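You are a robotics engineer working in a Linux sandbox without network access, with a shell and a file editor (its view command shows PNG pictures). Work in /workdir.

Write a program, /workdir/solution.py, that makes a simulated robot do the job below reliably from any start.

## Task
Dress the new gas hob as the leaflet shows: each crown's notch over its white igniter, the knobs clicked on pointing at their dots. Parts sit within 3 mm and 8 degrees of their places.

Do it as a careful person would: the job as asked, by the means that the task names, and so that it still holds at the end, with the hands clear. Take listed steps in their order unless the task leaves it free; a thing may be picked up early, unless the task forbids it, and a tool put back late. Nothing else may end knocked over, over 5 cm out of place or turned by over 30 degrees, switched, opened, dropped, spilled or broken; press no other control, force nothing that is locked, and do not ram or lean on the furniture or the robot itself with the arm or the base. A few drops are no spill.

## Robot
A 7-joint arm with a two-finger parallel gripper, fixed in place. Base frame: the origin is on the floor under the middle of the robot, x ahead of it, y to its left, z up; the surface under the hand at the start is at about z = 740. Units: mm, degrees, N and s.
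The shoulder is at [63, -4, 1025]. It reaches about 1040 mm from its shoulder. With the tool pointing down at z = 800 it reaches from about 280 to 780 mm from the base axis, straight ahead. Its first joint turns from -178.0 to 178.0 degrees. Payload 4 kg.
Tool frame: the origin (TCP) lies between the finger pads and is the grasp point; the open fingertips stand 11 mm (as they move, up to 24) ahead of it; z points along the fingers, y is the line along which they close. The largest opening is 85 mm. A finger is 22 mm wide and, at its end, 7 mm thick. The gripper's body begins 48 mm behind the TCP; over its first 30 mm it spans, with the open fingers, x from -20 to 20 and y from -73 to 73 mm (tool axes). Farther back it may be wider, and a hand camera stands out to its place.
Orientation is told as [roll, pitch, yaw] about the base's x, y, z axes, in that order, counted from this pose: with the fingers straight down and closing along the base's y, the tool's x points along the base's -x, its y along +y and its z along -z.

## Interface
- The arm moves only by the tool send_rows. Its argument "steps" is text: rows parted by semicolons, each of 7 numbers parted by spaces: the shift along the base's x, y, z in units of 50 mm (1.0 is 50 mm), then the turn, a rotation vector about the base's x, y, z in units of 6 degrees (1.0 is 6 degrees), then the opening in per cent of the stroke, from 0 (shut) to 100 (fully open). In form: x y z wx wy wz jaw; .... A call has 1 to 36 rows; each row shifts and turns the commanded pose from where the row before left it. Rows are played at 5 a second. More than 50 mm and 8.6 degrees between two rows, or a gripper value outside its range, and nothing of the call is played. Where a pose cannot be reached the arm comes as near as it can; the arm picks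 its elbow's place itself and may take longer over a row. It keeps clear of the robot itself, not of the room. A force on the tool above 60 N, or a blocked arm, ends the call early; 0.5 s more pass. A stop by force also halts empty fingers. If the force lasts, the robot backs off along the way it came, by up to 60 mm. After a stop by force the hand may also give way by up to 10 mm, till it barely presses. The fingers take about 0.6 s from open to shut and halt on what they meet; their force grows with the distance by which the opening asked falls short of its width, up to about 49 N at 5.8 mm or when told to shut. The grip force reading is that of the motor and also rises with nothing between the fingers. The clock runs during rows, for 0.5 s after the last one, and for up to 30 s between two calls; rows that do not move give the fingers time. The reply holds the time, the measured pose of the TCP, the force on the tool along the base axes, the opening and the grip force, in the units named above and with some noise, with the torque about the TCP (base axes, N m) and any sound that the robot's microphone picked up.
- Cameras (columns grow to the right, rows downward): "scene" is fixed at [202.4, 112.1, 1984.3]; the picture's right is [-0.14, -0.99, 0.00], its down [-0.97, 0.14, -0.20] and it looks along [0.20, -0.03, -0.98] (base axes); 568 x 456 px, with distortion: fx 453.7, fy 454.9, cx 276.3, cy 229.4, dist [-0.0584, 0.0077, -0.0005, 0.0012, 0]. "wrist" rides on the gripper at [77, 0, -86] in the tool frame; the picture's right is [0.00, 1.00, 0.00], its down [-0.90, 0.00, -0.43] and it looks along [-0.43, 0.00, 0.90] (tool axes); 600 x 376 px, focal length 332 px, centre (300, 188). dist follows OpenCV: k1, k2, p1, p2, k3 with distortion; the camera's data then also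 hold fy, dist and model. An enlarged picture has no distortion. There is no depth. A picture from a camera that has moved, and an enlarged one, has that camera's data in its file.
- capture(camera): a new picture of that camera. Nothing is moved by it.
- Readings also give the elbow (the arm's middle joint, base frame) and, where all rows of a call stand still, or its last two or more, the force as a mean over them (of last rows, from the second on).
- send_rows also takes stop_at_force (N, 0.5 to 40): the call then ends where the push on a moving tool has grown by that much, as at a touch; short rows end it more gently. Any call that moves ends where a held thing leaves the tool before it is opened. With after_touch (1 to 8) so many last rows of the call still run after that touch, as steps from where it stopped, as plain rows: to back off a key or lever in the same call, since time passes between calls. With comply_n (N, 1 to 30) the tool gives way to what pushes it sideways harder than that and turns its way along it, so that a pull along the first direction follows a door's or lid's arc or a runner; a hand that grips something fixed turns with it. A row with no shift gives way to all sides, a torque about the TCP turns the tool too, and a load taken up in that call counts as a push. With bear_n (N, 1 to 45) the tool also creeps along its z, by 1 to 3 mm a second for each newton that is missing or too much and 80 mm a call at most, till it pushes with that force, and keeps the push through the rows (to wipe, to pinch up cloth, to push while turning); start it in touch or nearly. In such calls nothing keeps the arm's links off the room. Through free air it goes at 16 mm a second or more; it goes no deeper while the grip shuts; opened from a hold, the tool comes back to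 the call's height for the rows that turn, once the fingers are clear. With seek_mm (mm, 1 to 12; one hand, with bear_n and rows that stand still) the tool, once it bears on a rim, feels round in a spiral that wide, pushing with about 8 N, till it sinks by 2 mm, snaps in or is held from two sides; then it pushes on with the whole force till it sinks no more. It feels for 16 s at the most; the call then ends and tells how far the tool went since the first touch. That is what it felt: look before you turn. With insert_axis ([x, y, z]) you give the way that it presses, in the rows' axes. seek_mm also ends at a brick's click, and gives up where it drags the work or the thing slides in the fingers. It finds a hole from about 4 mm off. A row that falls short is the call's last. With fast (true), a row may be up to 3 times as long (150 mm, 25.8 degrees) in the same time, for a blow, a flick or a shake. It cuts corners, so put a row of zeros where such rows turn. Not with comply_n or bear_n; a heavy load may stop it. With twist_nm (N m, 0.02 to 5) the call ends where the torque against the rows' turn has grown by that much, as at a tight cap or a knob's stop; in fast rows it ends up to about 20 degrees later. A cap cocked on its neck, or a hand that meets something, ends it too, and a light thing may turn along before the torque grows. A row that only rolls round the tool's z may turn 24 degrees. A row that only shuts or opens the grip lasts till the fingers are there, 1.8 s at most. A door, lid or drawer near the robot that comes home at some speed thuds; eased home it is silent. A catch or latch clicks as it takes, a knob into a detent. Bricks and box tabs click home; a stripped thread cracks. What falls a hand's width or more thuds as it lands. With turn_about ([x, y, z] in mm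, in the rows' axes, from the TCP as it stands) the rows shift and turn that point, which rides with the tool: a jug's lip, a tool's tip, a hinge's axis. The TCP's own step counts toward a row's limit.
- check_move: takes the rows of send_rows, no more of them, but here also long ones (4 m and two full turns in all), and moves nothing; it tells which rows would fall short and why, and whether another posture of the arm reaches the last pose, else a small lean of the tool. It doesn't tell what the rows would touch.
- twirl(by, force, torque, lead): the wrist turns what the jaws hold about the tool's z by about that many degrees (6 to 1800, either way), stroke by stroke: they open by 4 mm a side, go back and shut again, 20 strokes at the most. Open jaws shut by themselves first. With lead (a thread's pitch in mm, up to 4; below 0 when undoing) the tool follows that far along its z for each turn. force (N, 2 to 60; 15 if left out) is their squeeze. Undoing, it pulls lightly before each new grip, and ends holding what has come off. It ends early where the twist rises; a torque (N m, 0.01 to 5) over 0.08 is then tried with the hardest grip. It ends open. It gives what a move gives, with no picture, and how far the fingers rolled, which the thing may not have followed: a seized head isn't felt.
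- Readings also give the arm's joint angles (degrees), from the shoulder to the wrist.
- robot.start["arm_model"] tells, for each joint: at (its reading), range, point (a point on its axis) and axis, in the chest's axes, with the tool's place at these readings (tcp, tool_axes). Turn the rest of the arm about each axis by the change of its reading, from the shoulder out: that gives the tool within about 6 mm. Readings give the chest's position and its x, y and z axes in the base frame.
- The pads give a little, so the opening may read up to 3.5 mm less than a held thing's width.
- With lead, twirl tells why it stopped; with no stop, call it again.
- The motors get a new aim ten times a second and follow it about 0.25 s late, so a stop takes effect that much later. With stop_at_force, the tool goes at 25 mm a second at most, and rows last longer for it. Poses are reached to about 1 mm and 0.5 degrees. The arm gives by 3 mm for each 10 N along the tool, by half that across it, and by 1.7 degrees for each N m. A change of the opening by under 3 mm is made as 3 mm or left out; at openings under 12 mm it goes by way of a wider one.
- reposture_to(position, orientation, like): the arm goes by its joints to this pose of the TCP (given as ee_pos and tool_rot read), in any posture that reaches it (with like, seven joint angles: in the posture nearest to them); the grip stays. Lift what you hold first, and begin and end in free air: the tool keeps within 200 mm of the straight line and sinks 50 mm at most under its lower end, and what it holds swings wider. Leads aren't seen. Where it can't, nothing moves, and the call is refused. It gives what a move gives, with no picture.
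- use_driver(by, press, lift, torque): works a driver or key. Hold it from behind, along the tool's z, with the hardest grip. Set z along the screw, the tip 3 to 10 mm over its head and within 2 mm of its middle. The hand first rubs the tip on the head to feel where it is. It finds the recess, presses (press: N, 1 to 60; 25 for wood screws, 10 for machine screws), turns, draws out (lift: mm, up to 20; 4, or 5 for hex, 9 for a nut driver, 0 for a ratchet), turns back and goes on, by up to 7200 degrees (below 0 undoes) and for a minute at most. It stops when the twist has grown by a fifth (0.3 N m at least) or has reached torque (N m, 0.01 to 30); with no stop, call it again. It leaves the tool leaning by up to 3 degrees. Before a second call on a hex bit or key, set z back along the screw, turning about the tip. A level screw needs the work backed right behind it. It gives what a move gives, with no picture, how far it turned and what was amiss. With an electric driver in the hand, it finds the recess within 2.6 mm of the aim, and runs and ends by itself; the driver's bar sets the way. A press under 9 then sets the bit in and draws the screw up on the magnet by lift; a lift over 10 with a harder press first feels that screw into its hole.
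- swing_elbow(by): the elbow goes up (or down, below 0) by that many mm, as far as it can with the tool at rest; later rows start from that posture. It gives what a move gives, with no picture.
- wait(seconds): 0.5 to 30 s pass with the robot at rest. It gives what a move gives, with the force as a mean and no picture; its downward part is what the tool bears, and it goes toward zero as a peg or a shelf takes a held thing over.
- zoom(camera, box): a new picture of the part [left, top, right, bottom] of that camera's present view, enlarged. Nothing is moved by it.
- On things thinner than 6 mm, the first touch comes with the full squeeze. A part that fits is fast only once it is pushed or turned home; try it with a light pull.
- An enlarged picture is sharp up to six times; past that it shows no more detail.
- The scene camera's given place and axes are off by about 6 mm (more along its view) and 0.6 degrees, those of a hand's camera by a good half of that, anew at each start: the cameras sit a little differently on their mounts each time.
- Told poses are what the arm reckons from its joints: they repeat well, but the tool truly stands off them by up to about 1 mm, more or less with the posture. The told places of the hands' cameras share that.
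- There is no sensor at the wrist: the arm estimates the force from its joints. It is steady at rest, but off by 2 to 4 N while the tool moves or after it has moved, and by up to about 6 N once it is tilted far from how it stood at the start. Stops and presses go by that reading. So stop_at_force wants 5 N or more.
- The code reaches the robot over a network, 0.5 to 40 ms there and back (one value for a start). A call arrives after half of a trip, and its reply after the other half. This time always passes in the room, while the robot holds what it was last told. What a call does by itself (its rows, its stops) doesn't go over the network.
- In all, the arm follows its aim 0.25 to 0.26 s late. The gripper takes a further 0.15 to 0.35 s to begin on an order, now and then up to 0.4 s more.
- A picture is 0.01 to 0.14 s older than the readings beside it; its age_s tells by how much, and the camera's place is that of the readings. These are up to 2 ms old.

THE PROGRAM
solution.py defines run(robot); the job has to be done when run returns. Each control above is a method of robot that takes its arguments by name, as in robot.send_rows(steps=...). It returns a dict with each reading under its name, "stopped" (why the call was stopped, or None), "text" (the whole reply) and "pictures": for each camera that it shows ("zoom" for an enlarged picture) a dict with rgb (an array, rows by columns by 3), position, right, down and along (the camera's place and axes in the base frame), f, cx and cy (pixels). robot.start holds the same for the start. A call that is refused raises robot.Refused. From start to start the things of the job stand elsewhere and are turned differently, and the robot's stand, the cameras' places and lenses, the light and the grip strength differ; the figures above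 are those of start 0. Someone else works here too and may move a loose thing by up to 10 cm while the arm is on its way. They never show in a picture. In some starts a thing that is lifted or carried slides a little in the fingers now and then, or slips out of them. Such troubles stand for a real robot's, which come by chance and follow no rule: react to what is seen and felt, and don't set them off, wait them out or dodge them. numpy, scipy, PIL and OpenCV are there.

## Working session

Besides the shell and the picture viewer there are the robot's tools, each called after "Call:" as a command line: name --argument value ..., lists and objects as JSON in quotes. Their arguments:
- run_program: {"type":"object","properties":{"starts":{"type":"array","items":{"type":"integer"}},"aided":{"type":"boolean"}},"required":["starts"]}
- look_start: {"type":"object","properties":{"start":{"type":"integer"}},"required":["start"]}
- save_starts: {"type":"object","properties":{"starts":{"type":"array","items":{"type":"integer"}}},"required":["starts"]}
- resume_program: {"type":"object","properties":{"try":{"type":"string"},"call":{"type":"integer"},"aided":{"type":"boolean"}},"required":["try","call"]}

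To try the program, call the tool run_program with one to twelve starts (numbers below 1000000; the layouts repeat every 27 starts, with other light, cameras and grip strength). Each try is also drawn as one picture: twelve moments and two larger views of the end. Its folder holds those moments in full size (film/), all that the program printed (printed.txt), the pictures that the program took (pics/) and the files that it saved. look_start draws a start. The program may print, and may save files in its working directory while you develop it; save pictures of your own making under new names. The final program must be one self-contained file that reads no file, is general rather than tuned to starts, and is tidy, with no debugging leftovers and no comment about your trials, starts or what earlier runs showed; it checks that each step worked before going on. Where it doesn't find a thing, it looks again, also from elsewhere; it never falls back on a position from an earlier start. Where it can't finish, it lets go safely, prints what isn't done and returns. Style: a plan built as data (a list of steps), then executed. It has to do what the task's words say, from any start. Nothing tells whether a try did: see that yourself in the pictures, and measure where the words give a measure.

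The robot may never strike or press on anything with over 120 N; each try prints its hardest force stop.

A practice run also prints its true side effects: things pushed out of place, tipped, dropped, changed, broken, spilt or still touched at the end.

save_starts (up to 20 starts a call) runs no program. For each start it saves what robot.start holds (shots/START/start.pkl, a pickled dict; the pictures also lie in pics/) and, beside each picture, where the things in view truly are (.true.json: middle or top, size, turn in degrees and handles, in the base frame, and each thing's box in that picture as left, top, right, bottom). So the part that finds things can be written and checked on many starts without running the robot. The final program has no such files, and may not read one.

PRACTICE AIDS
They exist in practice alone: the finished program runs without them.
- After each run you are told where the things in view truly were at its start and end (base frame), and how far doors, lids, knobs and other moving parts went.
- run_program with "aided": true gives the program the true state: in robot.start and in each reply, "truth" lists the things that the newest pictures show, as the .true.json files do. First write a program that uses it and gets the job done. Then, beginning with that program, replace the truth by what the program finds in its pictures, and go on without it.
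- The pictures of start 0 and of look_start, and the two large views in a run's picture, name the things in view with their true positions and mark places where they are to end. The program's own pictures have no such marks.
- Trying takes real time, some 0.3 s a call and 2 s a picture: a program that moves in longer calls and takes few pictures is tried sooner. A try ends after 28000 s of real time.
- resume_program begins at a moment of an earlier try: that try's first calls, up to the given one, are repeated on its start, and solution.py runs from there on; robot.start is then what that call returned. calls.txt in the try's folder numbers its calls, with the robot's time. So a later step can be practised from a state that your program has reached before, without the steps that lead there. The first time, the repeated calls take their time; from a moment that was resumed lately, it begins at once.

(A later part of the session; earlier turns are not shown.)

```bash
cd /workdir; python dev/rep.py 025 | grep -v 'slipped out\|# slip' | cut -c1-170 | awk '/# search/{s++; if(s>6) next} {print}'
```

```text
== 025_start29
   # INJ large crown [-135.27, 68.61, 32.46] @call 32
   # traced large crown [531.35, 64.57, 799.59] -107.65 0.19 1.19 @call 49
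   # INJ small crown [420.97, 66.73, 31.7] @call 81
   # traced small crown [510.46, -526.13, 746.96] 19.81 179.58 1.17 @call 102
   # traced small crown [349.0, 190.54, 799.9] 57.33 0.71 1.17 @call 129
   # INJ medium crown [309.85, -8.27, 31.08] @call 168
   # traced medium crown [459.07, -356.67, 755.82] 130.15 0.43 1.18 @call 189
   # INJ small cap [175.35, 146.64, 28.14] @call 244
   # traced small cap [599.08, -249.73, 763.13] 168.06 116.48 0.57 @call 261
   # traced small cap [347.2, -230.38, 791.58] -67.06 176.26 1.16 @call 292
    303 ]  {'out of reach, approached as far as the arm can': 'row 15 (row 15: joint 1, 6 at its end (1 is at the shoulder); short by 18.0 mm and 5.0 degrees)'}
   # TROUBLE the arm was stopped on its way (it fell short) @call 303
   # traced small cap [347.14, -236.72, 794.59] -71.72 5.16 0.92 @call 325
   # INJ medium cap [404.86, 182.93, 41.23] @call 361
   # pick sight [657.28, -420.6, 740.21] 0.0 0.0 @call 396
   # TROUBLE the medium cap is no longer where it was @call 396
   # traced medium cap [656.55, -420.2, 747.17] 49.69 174.71 1.13 @call 415
    423 ] stopped in row 20: the held thing left the tool; the commanded pose is now the measured one {'stopped in row 20': 'the held thing left the tool; the commanded p
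   # traced medium cap [363.86, -350.61, 750.24] 153.83 4.62 0.88 @call 442
    456 ] stopped in row 10: the held thing left the tool; the commanded pose is now the measured one {'stopped in row 10': 'the held thing left the tool; the commanded p
   # traced medium cap [395.24, -316.06, 747.36] 63.79 175.49 1.13 @call 474
   # TROUBLE the medium cap lies where it can't be gripped @call 481
   # traced medium cap [396.42, -345.04, 747.82] -76.01 174.87 1.18 @call 501
   # traced medium cap [350.3, 189.21, 794.55] 19.52 4.78 0.91 @call 530
   # INJ bezel [72.34, 106.31, 48.96] @call 588
   # traced bezel [653.87, -123.26, 746.36] 67.14 0.88 0.89 @call 609
   # INJ knob [21.56, 38.86, 62.99] @call 670
   # traced knob [509.14, -81.87, 798.35] -114.84 1.2 1.15 @call 688
   # INJ knob [97.67, -88.66, 42.78] @call 781
   # traced knob [374.89, -151.5, 798.62] -74.9 1.54 1.14 @call 798
   # INJ pan support [-216.13, 233.29, 29.18] @call 849
   # traced pan support [688.28, 196.0, 773.49] 3.71 0.07 0.93 @call 866
   # INJ pan support [0.2, 46.0, 61.99] @call 901
   # traced pan support [490.09, -14.37, 823.68] -88.43 0.2 0.92 @call 918
   # INJ pan support [-177.55, 195.68, 68.23] @call 968
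   # traced pan support [627.84, 238.73, 811.11] 43.49 31.94 0.9 @call 988
   placed 15 lowered 15 slides 0 tilts 0 0 0 64P 0 0 0 0 16 0P 70P 5 24 64P 5 64P 5 0 0 0 0 0 0 0 0 0 0 0 8 8 16 16 calls 1036
== 025_start31
   # INJ large crown [8.63, 100.02, 32.29] @call 36
   # traced large crown [422.9, -356.86, 796.9] -162.22 0.77 1.16 @call 57
   # INJ small crown [145.57, 101.78, 31.93] @call 89
   # traced small crown [306.67, -465.05, 796.97] 157.7 0.57 1.13 @call 110
   # TROUBLE the medium crown wasn't between the fingers @call 145
   # traced medium crown [73.47, -485.96, 753.07] 112.78 0.86 1.14 @call 165
   # INJ medium crown [368.39, -40.82, 32.65] @call 175
   # traced medium crown [84.76, -484.31, 753.0] 163.09 0.72 1.16 @call 196
   # INJ large cap [115.82, 113.01, 41.38] @call 228
   # traced large cap [325.86, -444.45, 792.77] -40.57 4.7 0.93 @call 249
   # INJ small cap [153.22, 52.1, 41.5] @call 288
   # traced small cap [260.69, -424.76, 811.71] 31.38 3.51 0.92 @call 306
   # INJ medium cap [223.37, 64.39, 42.53] @call 342
   # traced medium cap [227.11, -500.2, 791.55] 12.66 2.28 0.91 @call 361
   # INJ bezel [-84.8, -99.94, 48.65] @call 399
   # traced bezel [379.26, -147.56, 787.9] 14.8 2.1 0.92 @call 418
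   # INJ bezel [22.41, 9.28, 48.99] @call 457
   # traced bezel [377.56, -320.44, 799.93] -58.44 37.91 0.89 @call 474
    515 ]  {'heard': 'thud'}
   # INJ bezel [96.48, 130.32, 49.08] @call 515
   # traced bezel [419.51, -444.19, 743.39] 45.48 0.89 0.91 @call 536
   # INJ knob [233.99, 213.35, 63.34] @call 574
   # traced knob [315.13, -563.89, 756.49] 117.24 89.68 0.6 @call 595
   # TROUBLE the knob lies where it can't be gripped @call 662
   # traced knob [322.89, -575.73, 756.35] -174.62 89.28 0.59 @call 682
   # traced knob [153.56, -336.09, 795.4] -165.03 0.26 1.17 @call 712
   # REVIEWED bezel 0.1 -0.9 1.83 0.0 0.91 
   # INJ pan support [-241.62, 17.59, 29.55] @call 757
   # traced pan support [568.52, -33.25, 795.73] -8.22 16.72 0.9 @call 774
    812 ]  {'heard': 'thud'}
   # INJ pan support [-103.82, 242.92, 67.1] @call 812
   # traced pan support [658.27, -350.52, 771.62] 55.2 0.01 0.95 @call 833
   placed 15 lowered 15 slides 0 tilts 0 0 0 0 0 0 0 0 5 0 4 0 0 0 0 0 38 0 0 0 0 8 16P 0 0 17 16 16 16 calls 897
== 025_start37
   # INJ large crown [215.91, 73.79, 30.98] @call 31
   # traced large crown [495.57, -84.54, 798.62] -39.66 0.3 1.14 @call 52
   # INJ small crown [254.47, 159.29, 31.27] @call 84
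   # traced small crown [604.56, -188.77, 746.16] 136.36 179.86 1.16 @call 105
   # traced small crown [338.43, 396.37, 798.98] 44.91 0.76 1.15 @call 134
   # INJ medium crown [177.69, 46.46, 31.93] @call 170
   # traced medium crown [482.02, -13.64, 808.82] -100.1 0.5 1.12 @call 190
    227 ]  {'heard': 'thud'}
   # INJ large cap [339.69, 248.78, 60.77] @call 227
   # TROUBLE the small cap wasn't between the fingers @call 289
   # traced small cap [478.03, -370.06, 750.06] -0.06 6.34 0.89 @call 309
    366 ]  {'heard': 'thud'}
   # INJ bezel [446.67, 181.57, 48.87] @call 366
   # traced bezel [621.2, -282.07, 745.02] 88.99 1.16 0.89 @call 387
   # INJ bezel [-0.07, -99.96, 43.92] @call 419
   # traced bezel [355.73, 186.56, 801.03] 14.51 34.01 0.91 @call 436
   # INJ bezel [81.99, -74.1, 48.62] @call 475
   # traced bezel [418.77, 103.36, 793.45] -27.85 11.06 0.92 @call 492
   # REVIEWED bezel 0.31 -0.9 1.57 0.0 0.91 
   # INJ knob [147.23, 43.4, 62.37] @call 565
   # traced knob [553.52, -49.99, 797.25] -93.27 179.58 0.67 @call 586
   # traced knob [485.5, 269.82, 802.81] 148.89 89.77 0.66 @call 625
   # traced knob [344.45, 386.8, 797.23] 88.01 0.19 1.17 @call 667
   # INJ pan support [-403.49, -35.26, 28.39] @call 741
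   # traced pan support [387.37, 598.84, 772.97] 73.99 0.08 0.93 @call 761
   # INJ pan support [0.26, 46.72, 48.56] @call 793
   # traced pan support [486.21, 179.12, 816.61] 0.17 0.15 0.9 @call 814
   # search pan support @call 832
   # search pan support @call 840
   # search pan support @call 848
   # traced pan support [486.13, 179.15, 816.68] -89.84 0.16 0.91 @call 873
   # traced pan support [486.19, 179.13, 816.59] -89.84 0.17 0.9 @call 888
   # traced pan support [486.24, 179.15, 816.83] -89.85 0.2 0.91 @call 907
   # TROUBLE the arm was stopped on its way (it fell short) @call 1083
   # search pan support @call 1088
   # search pan support @call 1096
   # search pan support @call 1104
   # traced pan support [486.24, 179.23, 816.54] -89.82 0.2 0.91 @call 1129
   # traced pan support [486.26, 179.16, 816.59] -89.84 0.12 0.9 @call 1144
   # traced pan support [486.22, 179.23, 816.48] -89.84 0.13 0.9 @call 1163
   # TROUBLE the arm was stopped on its way (it fell short) @call 1330
   # traced pan support [486.13, 179.17, 816.73] -89.86 0.19 0.91 @call 1376
   # traced pan support [486.15, 179.2, 816.6] -89.84 0.21 0.9 @call 1391
   # traced pan support [486.14, 179.32, 816.72] -89.84 0.15 0.91 @call 1410
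   # TROUBLE the arm was stopped on its way (it fell short) @call 1577
   # traced pan support [486.11, 179.19, 816.71] -89.85 0.16 0.91 @call 1623
   # traced pan support [486.29, 179.12, 816.59] -89.85 0.13 0.9 @call 1638
   # traced pan support [486.17, 179.31, 816.83] -89.84 0.24 0.91 @call 1657
   # TROUBLE the arm was stopped on its way (it fell short) @call 1825
   # traced pan support [486.29, 179.31, 816.57] -89.87 0.11 0.9 @call 1872
   # traced pan support [486.24, 179.3, 816.64] -89.86 0.14 0.89 @call 1890
   # traced pan support [486.15, 179.33, 816.53] -89.85 0.16 0.9 @call 1909
   # TROUBLE the arm was stopped on its way (it fell short) @call 2074
   # traced pan support [486.18, 179.12, 816.52] -89.84 0.21 0.9 @call 2120
   # traced pan support [486.24, 179.2, 816.76] -89.85 0.18 0.91 @call 2135
   # traced pan support [486.14, 179.23, 816.78] -89.86 0.16 0.9 @call 2154
   # TROUBLE the arm was stopped on its way (it fell short) @call 2321
   # traced pan support [486.44, 179.28, 816.71] -89.87 0.23 0.9 @call 2367
   # traced pan support [486.22, 179.34, 816.63] -89.87 0.16 0.91 @call 2382
   # traced pan support [486.21, 179.28, 816.52] -89.84 0.15 0.9 @call 2401
   # TROUBLE the arm was stopped on its way (it fell short) @call 2568
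   placed 13 lowered 13 slides 0 tilts 0 0 0 64P 0 0 0 24 0 0 6 0 0 0 0 34 0 11 8 0 70P 16P 0 0 0 0 16 24 16 16 16 16 16 16 calls 2574
```

```bash
cd /workdir; wc -l src/*.py dev/hook.py; cat src/a_head.py src/c_things.py
```

```text
   75 src/a_head.py
  181 src/b_vision.py
  236 src/c_things.py
  376 src/d_find.py
  191 src/e_arm.py
  169 src/f_grip.py
  527 src/g_job.py
   32 dev/hook.py
 1787 total
"""Dresses the gas hob in the leaflet's order: crowns, caps, bezels, knobs, pan supports.

Lengths are in mm, angles in degrees, forces in N. Poses are 4 x 4 matrices.
"""
import copy
import itertools
import math
from dataclasses import dataclass
from functools import lru_cache

import cv2
import numpy as np
from scipy.spatial.transform import Rotation

EDGE_CONTRAST = 0.07


# ---------------------------------------------------------------- poses

def frame(position=(0, 0, 0), rotation=np.eye(3)):
    pose = np.eye(4)
    pose[:3, :3], pose[:3, 3] = rotation, position
    return pose


def turn(x=0.0, y=0.0, z=0.0):
    """The pose that turns by this rotation vector."""
    return frame(rotation=Rotation.from_rotvec([x, y, z], degrees=True).as_matrix())


def shift(x=0.0, y=0.0, z=0.0):
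    return frame((x, y, z))


def nudge(six):
    return shift(*six[:3]) @ turn(*six[3:6])


def inverse(pose):
    return frame(-pose[:3, :3].T @ pose[:3, 3], pose[:3, :3].T)


def apply(pose, points):
    return np.asarray(points, float) @ pose[:3, :3].T + pose[:3, 3]


def wrap(angle, period=360.0):
    return (angle + period / 2) % period - period / 2


def heading(pose):
    return math.degrees(math.atan2(pose[1, 0] - pose[0, 1], pose[0, 0] + pose[1, 1]))


def lean(pose):
    return math.degrees(math.acos(np.clip(pose[2, 2], -1, 1)))


def corners(low, high):
    return np.array([[x, y, z] for x in (low[0], high[0]) for y in (low[1], high[1])
                     for z in (low[2], high[2])], float)


def tip_reach(width):
    """How far the fingertips stand ahead of the TCP at this opening."""
    return 23.6 + 0.078 * width - 0.00264 * width ** 2


def finger_boxes(width):
    """Corners, in the tool frame, of boxes that enclose the fingers and their links."""
    tip, half = tip_reach(width), width / 2
    boxes = [corners((-12.5, half - 1.5, tip - 42), (12.5, half + 9, tip + 1.5)),
             corners((-9, half, tip - 42), (9, half + 17, tip - 4)),
             corners((-21, half - 2, tip - 75), (21, half + 34, tip - 42))]
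    return boxes + [box * [1, -1, 1] for box in boxes]


# ---------------------------------------------------------------- the hob and its parts
# The hob's frame lies on its plate, x along the burners and y toward the back. A part's frame
# lies under its middle and is parallel to the hob's once the part is in place.

TABLE = 740.0       # about; the true height is measured
PLATE_HALF, PLATE_HEIGHT, OVERHANG = np.array([280.0, 145.5]), 44.0, 18.0
BURNERS = {"large": (-178.0, 46.0), "small": (0.0, 46.0), "medium": (178.0, 46.0)}
CROWN_RADII = {"large": 32.0, "small": 22.0, "medium": 27.0}
SPINDLES = {"left": (-85.0, -100.0), "middle": (0.0, -100.0), "right": (85.0, -100.0)}
FOOT = 77.0
OVERTURNED = 55     # a part that leans more than this has to be righted first
LEAFLET = (210.0, 96.0, 265.0)      # half width, half depth and height of the tent card


class Solid:
    """A convex obstacle, given by its face planes."""

    def __init__(self, pose, normals, offsets):
        self.normals = np.asarray(normals, float) @ pose[:3, :3].T
        self.offsets = np.asarray(offsets, float) + self.normals @ pose[:3, 3]

    @classmethod
    def box(cls, pose, low, high):
        return cls(pose, np.vstack([np.eye(3), -np.eye(3)]), np.r_[high, np.negative(low)])

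    @classmethod
    def post(cls, pose, radius, height):
        angle = np.arange(12) * np.pi / 6
        normals = np.vstack([np.c_[np.cos(angle), np.sin(angle), 0 * angle], [0, 0, 1], [0, 0, -1]])
        return cls(pose, normals, [radius] * 12 + [height, 0])

    def clearance(self, points):
        return float((points @ self.normals.T - self.offsets).max(1).min())


def clearance(points, solids):
    return min((solid.clearance(points) for solid in solids), default=math.inf)


def notch_shape(radius):
    shape, rim, root = Shape(), -math.sqrt(radius ** 2 - 16), 6.3 - radius
    shape.path([(4, rim, 19), (4, root, 19), (-4, root, 19), (-4, rim, 19)], 0.7)
    return shape


def crown_shape(radius, overturned=False):
    shape, bore, spigot = Shape() if overturned else notch_shape(radius), radius - 13.6, radius - 9
    shape.lathe([(radius, 9), (radius, 19), (bore + 1, 19), (bore, 18), (bore, 0), (spigot - 1, 0),
                 (spigot, 1), (spigot, 9)], edges=8 if overturned else 5,
                cut=None if overturned else lambda points: (points[..., 1] < 6.3 - radius) & (abs(points[..., 0]) < 3.98))
    return shape


def cap_shape(radius):
    shape = Shape(outline_only=True)
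    shape.lathe([(radius, 6), (radius, 12.6), (radius - 0.5, 13.7), (radius - 2, 14.3), (0, 15), (0, 6)], edges=3)
    return shape


def bezel_shape():
    shape = Shape()
    shape.lathe([(23, 0), (23, 7.5), (22.5, 8), (10.9, 8), (9.9, 7), (9.9, 0)])
    return shape


def pointer_shape():
    shape = Shape()
    shape.path([(1.6, 2, 24.7), (1.6, 16, 24.7), (-1.6, 16, 24.7), (-1.6, 2, 24.7), (1.6, 2, 24.7)], 1.0)
    return shape


def knob_shape():
    shape = pointer_shape()
    shape.lathe([(18, 0), (18, 23), (16.5, 24.5), (0, 24.5), (0, 0)])
    return shape


def knob_outline():
    shape = Shape(outline_only=True)
    shape.lathe([(17.85, 0), (17.85, 23), (16.4, 24.5), (0, 24.5), (0, 0)])
    for x, y, _ in ring(18, 0, 24):
        shape.path([(x, y, 2), (x, y, 21)], 1.5)
    return shape


def support_bars():
    """Corner pairs of the four frame bars and the four prongs."""
    bars = [apply(turn(z=90 * side), bar) for side in range(4)
            for bar in ([(72, -82, 27), (82, 82, 36.5)], [(22, -3.5, 36.5), (82, 3.5, 46.5)])]
    return [(bar.min(0), bar.max(0)) for bar in bars]


def support_shape():
    side, shape = Shape(), Shape()
    for sign in (1, -1):
        for z in (27.3, 36.2):
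            side.path([(81.7, 5 * sign, z), (81.7, 81 * sign, z)], 6)
            side.path([(72.3, 5 * sign, z), (72.3, 71 * sign, z)], 6)
        for z in (36.8, 46.2):
            side.path([(23, 3.3 * sign, z), (71, 3.3 * sign, z)], 5)
    for quarter in range(4):
        pose = turn(z=90 * quarter)
        shape.add(apply(pose, side.points), apply(pose, side.tangents))
    for low, high in support_bars():
        shape.block(low + 0.35, high - 0.35)
    return shape


def hob_shape():
    shape = Shape()
    for size, (x, y) in BURNERS.items():
        outer, inner = CROWN_RADII[size] + 3, CROWN_RADII[size] - 8.6
        shape.lathe([(outer, 0), (outer, 9.5), (outer - 0.5, 10), (inner + 1, 10), (inner, 9), (inner, 0)], (x, y))
        for dx, dy, _ in corners((-FOOT, -FOOT, 0), (FOOT, FOOT, 0))[::2]:
            shape.lathe([(8.5, 0), (8.5, 5.6), (8.1, 6), (6.25, 6), (5.25, 5), (5.25, 0)], (x + dx, y + dy))
    for x, y in SPINDLES.values():
        shape.lathe([(9.5, 0), (9.5, 5.5), (8, 7), (3, 7), (3, 20), (2, 21), (0, 21), (0, 0)], (x, y))
        shape.circle(2.8, 0.2, (x, y + 30))
    x, y = PLATE_HALF[0] - 1.3, PLATE_HALF[1] - 1.2
    shape.path([(x, y, 0), (-x, y, 0), (-x, -y, 0), (x, -y, 0), (x, y, 0)], 8)
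    return shape


def hob_fittings(hob):
    """The burner rings, igniters and spindles."""
    solids = []
    for size, (x, y) in BURNERS.items():
        solids.append(Solid.post(hob @ shift(x, y), CROWN_RADII[size] + 3, 10))
        solids.append(Solid.post(hob @ shift(x, y - CROWN_RADII[size] + 3.5), 2.5, 19))
    for x, y in SPINDLES.values():
        solids += [Solid.post(hob @ shift(x, y), 9.5, 7), Solid.post(hob @ shift(x, y), 3, 21)]
    return solids


def leaflet_solid(pose):
    """The leaflet's frame lies at the middle of its front bottom edge, y toward its back."""
    half, depth, height = LEAFLET
    front, back = np.array([[0, -height, depth], [0, height, depth]]) / math.hypot(depth, height)
    return Solid(pose, [front, back, (1, 0, 0), (-1, 0, 0), (0, 0, 1)],
                 [0, 2 * depth * back[1], half, half, height])


@dataclass(eq=False)
class Kind:
    name: str
    family: str
    shape: Shape
    radius: float
    height: float
    waist: float            # the height of the middle of its rim
    hold_above: float       # the fingertips stay above this height of the part
    period: float           # the turn after which it looks the same; 0 if it is round
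    pattern: Shape          # the edges of its top, by which it is spotted
    face: np.ndarray        # points of its top that show its colour
    mark: Shape = None      # the edges of its notch or pointer
    overturned: Shape = None    # its edges when it lies on its side or its top
    belly: Shape = None     # edges that show only when it is upside down
    count: int = 1

    @property
    def width(self):
        """Its width between the fingers; a pan support is held by a prong."""
        return 7.0 if self.family == "support" else 2 * self.radius

    def tipped(self, angle):
        """The part's pose once it has been tipped about the middle of its rim."""
        return shift(z=self.waist) @ turn(x=angle) @ shift(z=-self.waist)

    def solids(self, pose):
        if self.family == "support":
            return [Solid.box(pose, (*low[:2], 0 if low[2] < 30 else low[2]), high) for low, high in support_bars()]
        return [Solid.post(pose, self.radius, self.height)]

    def outline(self):
        """Points that enclose the part."""
        if self.family == "support":
            edge = [(82, along, z) for along in np.linspace(-82, 82, 12) for z in (27, 46.5)] + [(80, 80, 0)]
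            return np.vstack([apply(turn(z=90 * quarter), edge) for quarter in range(4)])
        return np.vstack([ring(self.radius, z, 16) for z in (0, self.height)] + [[0, 0, 0]])

    def core(self):
        """Points well within the part."""
        if self.family == "support":
            return self.face - [0, 0, 5]
        return np.vstack([ring(self.radius - 4, self.waist, 28), ring(self.radius / 2, self.waist, 10)])

    def lumps(self):
        """Groups of points whose outlines together cover the part in a picture."""
        if self.family == "support":
            return [corners(low - 2, high + 2) for low, high in support_bars()]
        return [np.vstack([ring(self.radius + 1.5, z, 24) for z in (self.hold_above - 2, self.height + 1)])]


def ring(radius, z, count=36):
    angle = np.arange(count) * 2 * np.pi / count
    return np.c_[radius * np.cos(angle), radius * np.sin(angle), np.full(count, z)]


def circles(z, *radii):
    pattern = Shape()
    for radius in radii:
        pattern.circle(radius, z)
    return pattern


def square_frame():
    pattern = Shape()
    for half in (72, 82):
        pattern.path([(half, half, 35), (-half, half, 35), (-half, -half, 35), (half, -half, 35), (half, half, 35)], 4)
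    return pattern


CROWNS = {size: Kind(f"{size} crown", "crown", crown_shape(r), r, 19, 14, 10.5, 360, circles(19, r, r - 13),
                     ring(r - 8, 19), notch_shape(r), crown_shape(r, overturned=True), circles(0.5, r - 9.5))
          for size, r in CROWN_RADII.items()}
CAPS = {size: Kind(f"{size} cap", "cap", cap_shape(r + 0.85), r + 1, 15, 9.7, 6.5, 0, circles(11, r + 1),
                   ring(r - 3, 14), overturned=cap_shape(r + 0.85), belly=circles(0, r - 15))
        for size, r in CROWN_RADII.items()}
BEZEL = Kind("bezel", "bezel", bezel_shape(), 23, 8, 4, 1.5, 0, circles(7, 23, 10.4), ring(17, 8),
             overturned=bezel_shape(), count=3)
KNOB = Kind("knob", "knob", knob_shape(), 18, 24.5, 12, 9, 360, circles(23, 17.8), ring(13, 24.5),
            pointer_shape(), knob_outline(), count=3)
SUPPORT = Kind("pan support", "support", support_shape(), 116, 46.5, 32, 33.5, 90, square_frame(),
               np.vstack([apply(turn(z=90 * side), [(77, y, 36.5) for y in range(-70, 71, 10)]
                                + [(x, 0, 46.5) for x in range(28, 70, 5)]) for side in range(4)]), count=3)
KINDS = [*CROWNS.values(), *CAPS.values(), BEZEL, KNOB, SUPPORT]
HOB = hob_shape()

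# Each family's brightness and warmth, as compared with the table's.
COLOURS = {"crown": lambda light, warmth: light > -0.5 and warmth < -0.1,
           "cap": lambda light, warmth: light < -0.25 and warmth < -0.1,
           "bezel": lambda light, warmth: light + warmth > -0.5,
           "knob": lambda light, warmth: light < 0.1 and warmth < -0.1,
           "support": lambda light, warmth: light < -0.2}
```

```bash
cd /workdir; cat src/d_find.py
```

```text
# ---------------------------------------------------------------- finding things

TRACE = 110.0       # a mislaid part is first sought this far round its last place


class TopView:
    """A picture laid onto a level plane, or a window of it, as a field of edge directions."""

    def __init__(self, picture, z, step, window=None):
        eye = picture.pose[:3, 3]
        if window is None:
            height, width = picture.free.shape
            rays = np.c_[(corners((0, 0, 0), (width, height, 0))[::2, :2] - picture.centre) / picture.f, np.ones(4)]
            rays = rays @ picture.pose[:3, :3].T
            window = eye[:2] + np.clip(rays[:, :2] / np.maximum(-rays[:, 2:], 0.05) * (eye[2] - z), -750, 750)
        self.origin, self.z, self.step = window.min(0), z, step
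        columns, rows = np.meshgrid(*(np.arange(0, span, step) for span in np.ptp(window, axis=0) + 3 * step))
        pixels = picture.project(np.dstack([columns + self.origin[0], rows + self.origin[1], np.full(rows.shape, z)]))
        blur = max(0.3, 0.4 * step * picture.f / (eye[2] - z))
        values = sample(cv2.GaussianBlur(picture.log, (0, 0), blur), pixels)
        grey = values.mean(2, keepdims=True)
        values = np.dstack([grey, values - grey])
        dx, dy = (cv2.Sobel(values, cv2.CV_32F, *order) / 4 for order in ((1, 0), (0, 1)))
        seen = cv2.erode(picture.shows(pixels).astype(np.uint8), np.ones((3, 3), np.uint8))
        scale = seen / ((dx * dx + dy * dy).sum(2) + (2 * EDGE_CONTRAST) ** 2)
        self.field = [(dx * dx - dy * dy).sum(2) * scale, 2 * (dx * dy).sum(2) * scale]

    def match(self, points, tangents):
        """How well these edge points fit at each place, from -1 to 1."""
        half = int(abs(points[:, :2]).max() / self.step) + 2
        cells = np.rint(points[:, :2] / self.step).astype(int) + half
        angle = 2 * np.arctan2(tangents[:, 1], tangents[:, 0])
        total = 0
        for layer, weights in zip(self.field, (np.cos(angle), np.sin(angle))):
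            kernel = np.zeros((2 * half + 1, 2 * half + 1), np.float32)
            np.add.at(kernel, (cells[:, 1], cells[:, 0]), -weights / len(points))
            total = total + cv2.filter2D(layer, -1, kernel, borderType=cv2.BORDER_CONSTANT)
        return total

    def spot(self, pattern, least, most, yaws=(0,)):
        """The poses of the best matches of a flat pattern, best first."""
        maps = np.array([self.match(apply(turn(z=yaw), pattern.points), apply(turn(z=yaw), pattern.tangents))
                         for yaw in yaws])
        return [self.place(row, column) @ turn(z=yaws[maps[:, row, column].argmax()])
                for row, column in peaks(maps.max(0), least, most)]

    def place(self, row, column):
        return shift(*(self.origin + self.step * np.array([column, row])), self.z)


def peaks(score, least, most):
    """Row and column of the highest local maxima, best first."""
    cells = np.argwhere((score > least) & (score == cv2.dilate(score, np.ones((13, 13), np.uint8))))
    return cells[np.argsort(-score[tuple(cells.T)])[:most]]


def settle(pictures, shape, pose, doubt, slacks):
    """Fits a shape's pose; doubt is for shifts along and turns about its own axes."""
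    def view(picture):
        return picture, shape, lambda x: inverse(picture.pose) @ pose @ nudge(x)
    x, score, count = fit([view(picture) for picture in pictures], np.maximum(doubt, 1e-3), slacks)
    return pose @ nudge(x), score if count >= 20 else 0.0


def find_hob(picture, plate):
    """The hob's pose, from two of its burners, or None."""
    top = TopView(picture, plate + 10, 1.8)
    rings = {size: top.spot(circles(0, radius + 3, radius - 8), 0.2, 5) for size, radius in CROWN_RADII.items()}
    guesses = []
    for left, right in (("large", "medium"), ("large", "small"), ("small", "medium")):
        for first, second in itertools.product(rings[left], rings[right]):
            way, spacing = (second - first)[:2, 3], BURNERS[right][0] - BURNERS[left][0]
            pose = ((first + second) / 2 @ turn(z=math.degrees(math.atan2(way[1], way[0])))
                    @ shift(-BURNERS[left][0] - spacing / 2, -BURNERS[left][1], -10))
            if abs(np.linalg.norm(way) / spacing - 1) < 0.07 and abs(wrap(heading(pose) + 90 - azimuth(pose[:3, 3]))) < 80:
                guesses.append(settle([picture], HOB, pose, (8, 8, 15, 0.3, 0.3, 2), (6, 3, 1.5, 0.8)))
    pose, score = max(guesses, key=lambda guess: guess[1], default=(None, 0))
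    return shift(*pose[:3, 3]) @ turn(z=heading(pose)) if score > 0.42 else None


def calibrate(pictures, hob, height_doubt):
    """The hob's pose and the wrist camera's true seat, from views of the hob from several sides."""
    def view(picture):
        return picture, HOB, lambda x: inverse(picture.told @ nudge(x[6:])) @ hob @ nudge(x)
    doubt = (6, 6, height_doubt, 0.03, 0.03, 1, 4, 4, 4, 0.5, 0.5, 0.5)
    x, score, _ = fit([view(picture) for picture in pictures], doubt, (5, 3, 2, 1, 0.6, 0.4))
    return hob @ nudge(x), nudge(x[6:]), score


def tones(picture, points):
    """Brightness and warmth (red over blue) at these points, as logarithms; NaN where they are hidden."""
    pixels = picture.project(points)
    values = np.where(picture.shows(pixels)[..., None], sample(picture.log, pixels), np.nan)
    return values.mean(-1), values[..., 0] - values[..., 2]


def middle(values):
    values = values[np.isfinite(values)]
    return float(np.median(values)) if values.size else 0.0


def find_leaflet(pictures, table):
    """The leaflet's pose, from where its pale front meets the warm table, or None."""
    half, depth, height = LEAFLET
    along, up = np.linspace(-0.95, 0.95, 14) * half, np.linspace(0.02, 0.3, 5)
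    rim = np.vstack([np.c_[along, 0 * along, 0 * along]]
                    + [np.c_[side * half + 0 * up, up * depth, up * height] for side in (-1, 1)])
    inward = np.repeat([[0, depth / height, 1], [1, 0, 0], [-1, 0, 0]], [14, 5, 5], axis=0)
    places = np.array(np.meshgrid(np.arange(-420, 420, 7), np.arange(170, 520, 5), 0)).reshape(3, -1).T
    best = (0.0, None)
    for yaw in range(-30, 31, 2):
        gain = 0
        for picture in pictures:
            inside, outside = (tones(picture, apply(table, places[:, None] + apply(turn(z=yaw), rim + side * inward)))
                               for side in (7, -7))
            gain = np.fmax(gain, np.clip(outside[1] - inside[1], 0, 0.2) * (inside[0] > outside[0] - 0.3))
        gain = gain.mean(1) / 0.2
        if gain.max() > best[0]:
            best = (gain.max(), table @ shift(*places[gain.argmax()]) @ turn(z=yaw))
    return best[1] if best[0] > 0.7 else None


def mark_heading(pictures, kind, pose, trust=0.0):
    """The pose turned to where the edges of a crown's notch or a knob's pointer show, and how clearly they do.

    trust is the head start of the pose's own heading.
    """
    yaws = np.arange(-180, 180, 2)
    poses = [pose @ turn(z=yaw) for yaw in yaws]
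    points, ahead = (np.array([apply(each, kind.mark.points + run * kind.mark.tangents) for each in poses])
                     for run in (0, 0.1))
    evidence = trust * np.exp(-(yaws / 8) ** 2)
    for picture in pictures:
        pixels = picture.project(points)
        along = picture.project(ahead) - pixels
        size = max(0.9, 0.4 * picture.f / np.linalg.norm((picture.pose - pose)[:3, 3]))
        along *= size / np.linalg.norm(along, axis=2, keepdims=True)
        steps = [sample(picture.log, pixels + way) - sample(picture.log, pixels - way)
                 for way in (along[..., ::-1] * [1, -1], along)]
        sharp = np.linalg.norm(steps[0], axis=2) - np.linalg.norm(steps[1], axis=2)
        evidence += (np.tanh(sharp / 0.09) * picture.shows(pixels)).mean(1) / len(pictures)
    return poses[evidence.argmax()], evidence.max()


def shows_belly(pictures, kind, pose):
    """Whether a crown or a cap lies upside down near this pose."""
    if kind.belly is None or lean(pose) < 180 - OVERTURNED:
        return False
    pose, score = settle(pictures, kind.overturned, pose, (4, 4, 4, 6, 6, 0), (3, 1.5, 0.8))
    return min(score, settle(pictures, kind.belly, pose, (0.5, 0.5, 0.5, 0, 0, 0), (1.5, 0.8))[1]) > 0.6


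def leaning_guesses(pictures, kind, near, table, overturned):
    """Poses near the given one, at any height and lean, at which all pictures show the kind; best first."""
    large = kind is SUPPORT
    if overturned:
        shape, pivot = kind.overturned, kind.waist
        leans = {90: 24, 105: 20, 120: 20, 135: 16, 150: 12, 165: 8, 180: 1}    # and in how many directions
    else:
        shape, pivot = kind.pattern, kind.pattern.points[0, 2]
        leans = {0: 1, 6: 8, 12: 12, 19: 12} if large else {0: 1, 11: 8, 22: 12, 33: 16, 45: 16}
    window = near[:2, 3] + np.outer([-1, 1], [TRACE + kind.radius] * 2)
    rays = [picture.pose[:3, 3] - [*near[:2, 3], table + 30] for picture in pictures]
    levels = [[TopView(picture, z, 3 if large else 1.6, window) for picture in pictures]
              for z in table + (5 if overturned else pivot) + np.arange(0, 86, 5)]
    attitudes = [turn(*(tilt * axis)) @ turn(z=heading(near) + yaw) @ shift(z=-pivot)
                 for tilt, count in leans.items() for axis in ring(1, 0, count)
                 for yaw in (range(-20, 21, 4) if large else (0,))]
    guesses = []
    for pose in attitudes:
        edges, flattened = (apply(pose, shape.points), shape.tangents @ pose[:3, :3].T), []
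        for ray in rays:
            shown = shape.seen_from(apply(inverse(pose), ray), np.arange(len(shape.points)))
            flattened.append([values[shown] - np.outer(values[shown, 2], ray / ray[2]) for values in edges])
        for views in levels:
            score = sum(cv2.dilate(view.match(*flat), np.ones((3, 3), np.uint8))
                        for view, flat in zip(views, flattened))
            for row, column in peaks(score, 0.15 * len(views), 3):
                guesses.append((score[row, column], views[0].place(row, column) @ pose))
    return [pose for _, pose in sorted(guesses, key=lambda guess: -guess[0])]


def apart(first, second):
    return float(np.linalg.norm((first - second)[:3, 3]))


@dataclass(eq=False)
class Part:
    kind: Kind
    pose: np.ndarray
    belief: float = 1.0
    fitted: bool = False

    @property
    def centre(self):
        return self.pose @ shift(z=self.kind.waist)

    def overlaps(self, other):
        x, y, z = (self.pose - other.pose)[:3, 3]
        return abs(z) < 25 and math.hypot(x, y) < 0.8 * sum(min(part.kind.radius, 60) for part in (self, other))


def distinct(parts, most, spacing):
    """The first few of the parts that are not at the place of an earlier one."""
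    kept = []
    for part in parts:
        if all(apart(part.centre, other.centre) > spacing for other in kept):
            kept.append(part)
            if len(kept) == most:
                break
    return kept


class Scene:
    """What is known of the worktop: the hob, the leaflet and the parts."""

    def __init__(self, hob, pictures):
        self.hob, self.parts = hob, []
        self.move_hob(hob)
        self.leaflet = find_leaflet(pictures, self.table)
        band = apply(self.table, [(x, y, 0) for x in range(-440, 441, 20) for y in (215, 245, 275)])
        self.tone = [middle(values) for values in np.hstack([tones(picture, band) for picture in pictures])]

    def move_hob(self, hob):
        """Takes the hob, and what stands on it, to be at this pose."""
        for part in self.parts:
            if self.over_hob(part.pose):
                part.pose = hob @ inverse(self.hob) @ part.pose
        self.hob, self.table = hob, hob @ shift(z=-PLATE_HEIGHT)
        self.body, self.tub = (Solid.box(hob, (*-half, -PLATE_HEIGHT), (*half, 0))
                               for half in (PLATE_HALF, PLATE_HALF - OVERHANG))
        self.ground = [self.body, Solid(self.table, [(0, 0, 1)], [0])]

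    def solids(self, without=None, on_hob=False):
        """What the hand has to keep off; the hob's body is left out for work on its plate."""
        solids = hob_fittings(self.hob) + [Solid.post(shift(*SHOULDER[:2]), 70, SHOULDER[2] + 60)]
        solids += [] if on_hob else [self.body]
        solids += [] if self.leaflet is None else [leaflet_solid(self.leaflet)]
        return solids + [solid for part in self.parts if part is not without for solid in part.kind.solids(part.pose)]

    def over_hob(self, pose):
        return bool((abs((inverse(self.hob) @ pose)[:2, 3]) < PLATE_HALF).all())

    def level_under(self, pose):
        return (self.hob if self.over_hob(pose) else self.table)[2, 3]

    def lies_flat(self, pose):
        return lean(pose) < 4 and abs(pose[2, 3] - self.level_under(pose)) < 3

    def known(self, kind):
        """The likeliest parts of this kind, no more than there are."""
        parts = [part for part in self.parts if part.kind is kind]
        return sorted(parts, key=lambda part: (not part.fitted, -part.belief))[:kind.count]

    def lacks(self, kind):
        return len(self.known(kind)) < kind.count

    def loose(self, kind):
        return [part for part in self.known(kind) if not part.fitted]

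    def screens(self, pose):
        """The corners of the large things that may hide a part at this pose."""
        half, depth, height = LEAFLET
        if self.leaflet is not None:
            gable = ((-4, 0), (depth, height + 6), (2 * depth, 0))
            yield apply(self.leaflet, [(x, y, z) for x in (-half - 6, half + 6) for y, z in gable])
        if not self.over_hob(pose) and pose[2, 3] < self.hob[2, 3]:
            yield apply(self.hob, corners((*-PLATE_HALF, 0), (*PLATE_HALF, 0)))

    def looks_like(self, pictures, kind, pose):
        """Whether the colour at this pose suits the kind; of an overturned part, only its warmth counts."""
        overturned = lean(pose) > OVERTURNED
        points = kind.core() if overturned else kind.face
        light, warmth = map(middle, np.hstack([tones(picture, apply(pose, points)) for picture in pictures]))
        if overturned:
            return kind is BEZEL or warmth < self.tone[1] - 0.1
        return COLOURS[kind.family](light - self.tone[0], warmth - self.tone[1])

    def on_worktop(self, pictures, kind, pose):
        """Whether the hob or the table's wood surrounds this place."""
        around = [shift(*point) @ pose for point in ring(min(kind.radius + 12, 60), 0)]
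        points = np.array([place[:3, 3] for place in around if not self.over_hob(place)]).reshape(-1, 3)
        warmth = np.hstack([tones(picture, points)[1] for picture in pictures])
        return self.over_hob(pose) or (warmth > self.tone[1] - 0.2).sum() > 0.5 * np.isfinite(warmth).sum()

    def witnesses(self, pictures, kind, pose):
        """The pictures that show this place, provided that it has the kind's colour in them."""
        pictures = [picture.without(self.screens(pose)) for picture in pictures]
        pictures = [picture for picture in pictures if picture.sees(kind, pose) > 0.45]
        return pictures if pictures and self.looks_like(pictures, kind, pose) else []

    def examine(self, pictures, kind, pose, leaning=False):
        """The part of this kind that lies near the pose, or None."""
        pictures = self.witnesses(pictures, kind, pose)
        if not pictures:
            return None
        overturned = lean(pose) > OVERTURNED
        doubt = (4, 4, 4 * leaning, 6 * leaning, 6 * leaning, 3 * (kind is SUPPORT))
        pose, belief = settle(pictures, kind.overturned if overturned else kind.shape, pose, doubt, (3, 1.5, 0.8))
        if belief < (0.55 if kind is SUPPORT else 0.42):
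            return None
        if overturned:
            belief = belief + 0.3 if shows_belly(pictures, kind, pose) else 0.7 * belief
        elif kind.mark:
            pose, evidence = mark_heading(pictures, kind, pose)
            belief = belief + 0.3 if evidence > 0.3 else 0
        return Part(kind, pose, belief) if belief and self.on_worktop(pictures, kind, pose) else None

    def guesses(self, picture, kind, level):
        """Poses at which something with this kind's outline seems to stand on the table or the hob."""
        z, large = kind.pattern.points[0, 2], kind is SUPPORT
        top = TopView(picture, level[2, 3] + z, 3 if large else 1.6)
        for pose in top.spot(kind.pattern, 0.2, 8, range(0, 90, 3) if large else (0,)):
            pose = pose @ shift(z=-z)
            burner = min(apart(pose, self.hob @ shift(*at)) for at in BURNERS.values()) < 15
            if self.over_hob(pose) == (level is self.hob) and not burner:
                yield pose

    def scan(self, pictures, on_hob=()):
        """Brings the parts that lie flat up to date; the kinds in on_hob are also sought on the hob's plate."""
        found = []
        for kind, level in [(kind, self.table) for kind in KINDS] + [(kind, self.hob) for kind in on_hob]:
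            if sum(part.fitted for part in self.known(kind)) == kind.count:
                continue
            tried = []
            for picture in pictures:
                for pose in self.guesses(picture, kind, level):
                    if all(apart(pose, other) > 5 for other in tried):
                        tried.append(pose)
            found += filter(None, (self.examine(pictures, kind, pose) for pose in tried))
        earlier = [part for part in self.parts if not part.fitted and self.lies_flat(part.pose)]
        self.parts = [part for part in self.parts if part not in earlier]
        for part in earlier:
            part.belief *= 0.5 if any(picture.sees(part.kind, part.pose) > 0.45 for picture in pictures) else 1
        for part in sorted(found + earlier, key=lambda part: -part.belief):
            if part.belief > 0.15 and not any(part.overlaps(other) for other in self.parts):
                self.parts.append(part)
        return [part for part in found if part in self.parts]

    def possible(self, part):
        """Whether a part would rest on something without reaching into anything."""
        outline, things = apply(part.pose, part.kind.outline()), self.solids(on_hob=True)
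        return (clearance(outline, [self.tub, self.ground[1]]) > -(4 + part.kind.height / 5)
                and clearance(outline, things + self.ground) < 8
                and clearance(apply(part.pose, part.kind.core()), things) > -3)

    def tucked_under(self, part):
        """Whether a part reaches under the rim of the hob's plate."""
        outline = apply(part.pose, part.kind.outline())
        low = outline[outline[:, 2] < self.hob[2, 3] - 12]
        return part.kind is not SUPPORT and len(low) > 0 and self.body.clearance(low) < -0.5

    def either_way_up(self, pictures, kind, pose):
        """The part that rests near this pose, maybe leaning or the other way up; None if there is none."""
        poses = [pose, pose @ kind.tipped(180)] if kind.overturned else [pose]
        if kind is BEZEL:       # its two faces are alike
            poses = [min(poses, key=lean)]
        found = filter(None, (self.examine(pictures, kind, each, leaning=True) for each in poses))
        return max(filter(self.possible, found), key=lambda part: part.belief, default=None)

    def suspects(self, pictures, kind, near):
        """What may be a part that has come to rest near this pose, however it lies; best first."""
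        found = []
        for overturned in (False, True) if kind.overturned else (False,):
            poses = leaning_guesses(pictures, kind, near, self.table[2, 3], overturned)[:1500]
            guesses = filter(self.possible, (Part(kind, pose) for pose in poses))
            for guess in distinct((each for each in guesses if self.witnesses(pictures, kind, each.pose)), 30, 6):
                found.append(self.either_way_up(pictures, kind, guess.pose))
        return distinct(sorted(filter(None, found), key=lambda part: -part.belief), 3, 12)

    def add(self, part):
        if self.lies_flat(part.pose):
            part.pose = shift(*part.pose[:2, 3], self.level_under(part.pose)) @ turn(z=heading(part.pose))
        self.parts.append(part)
```

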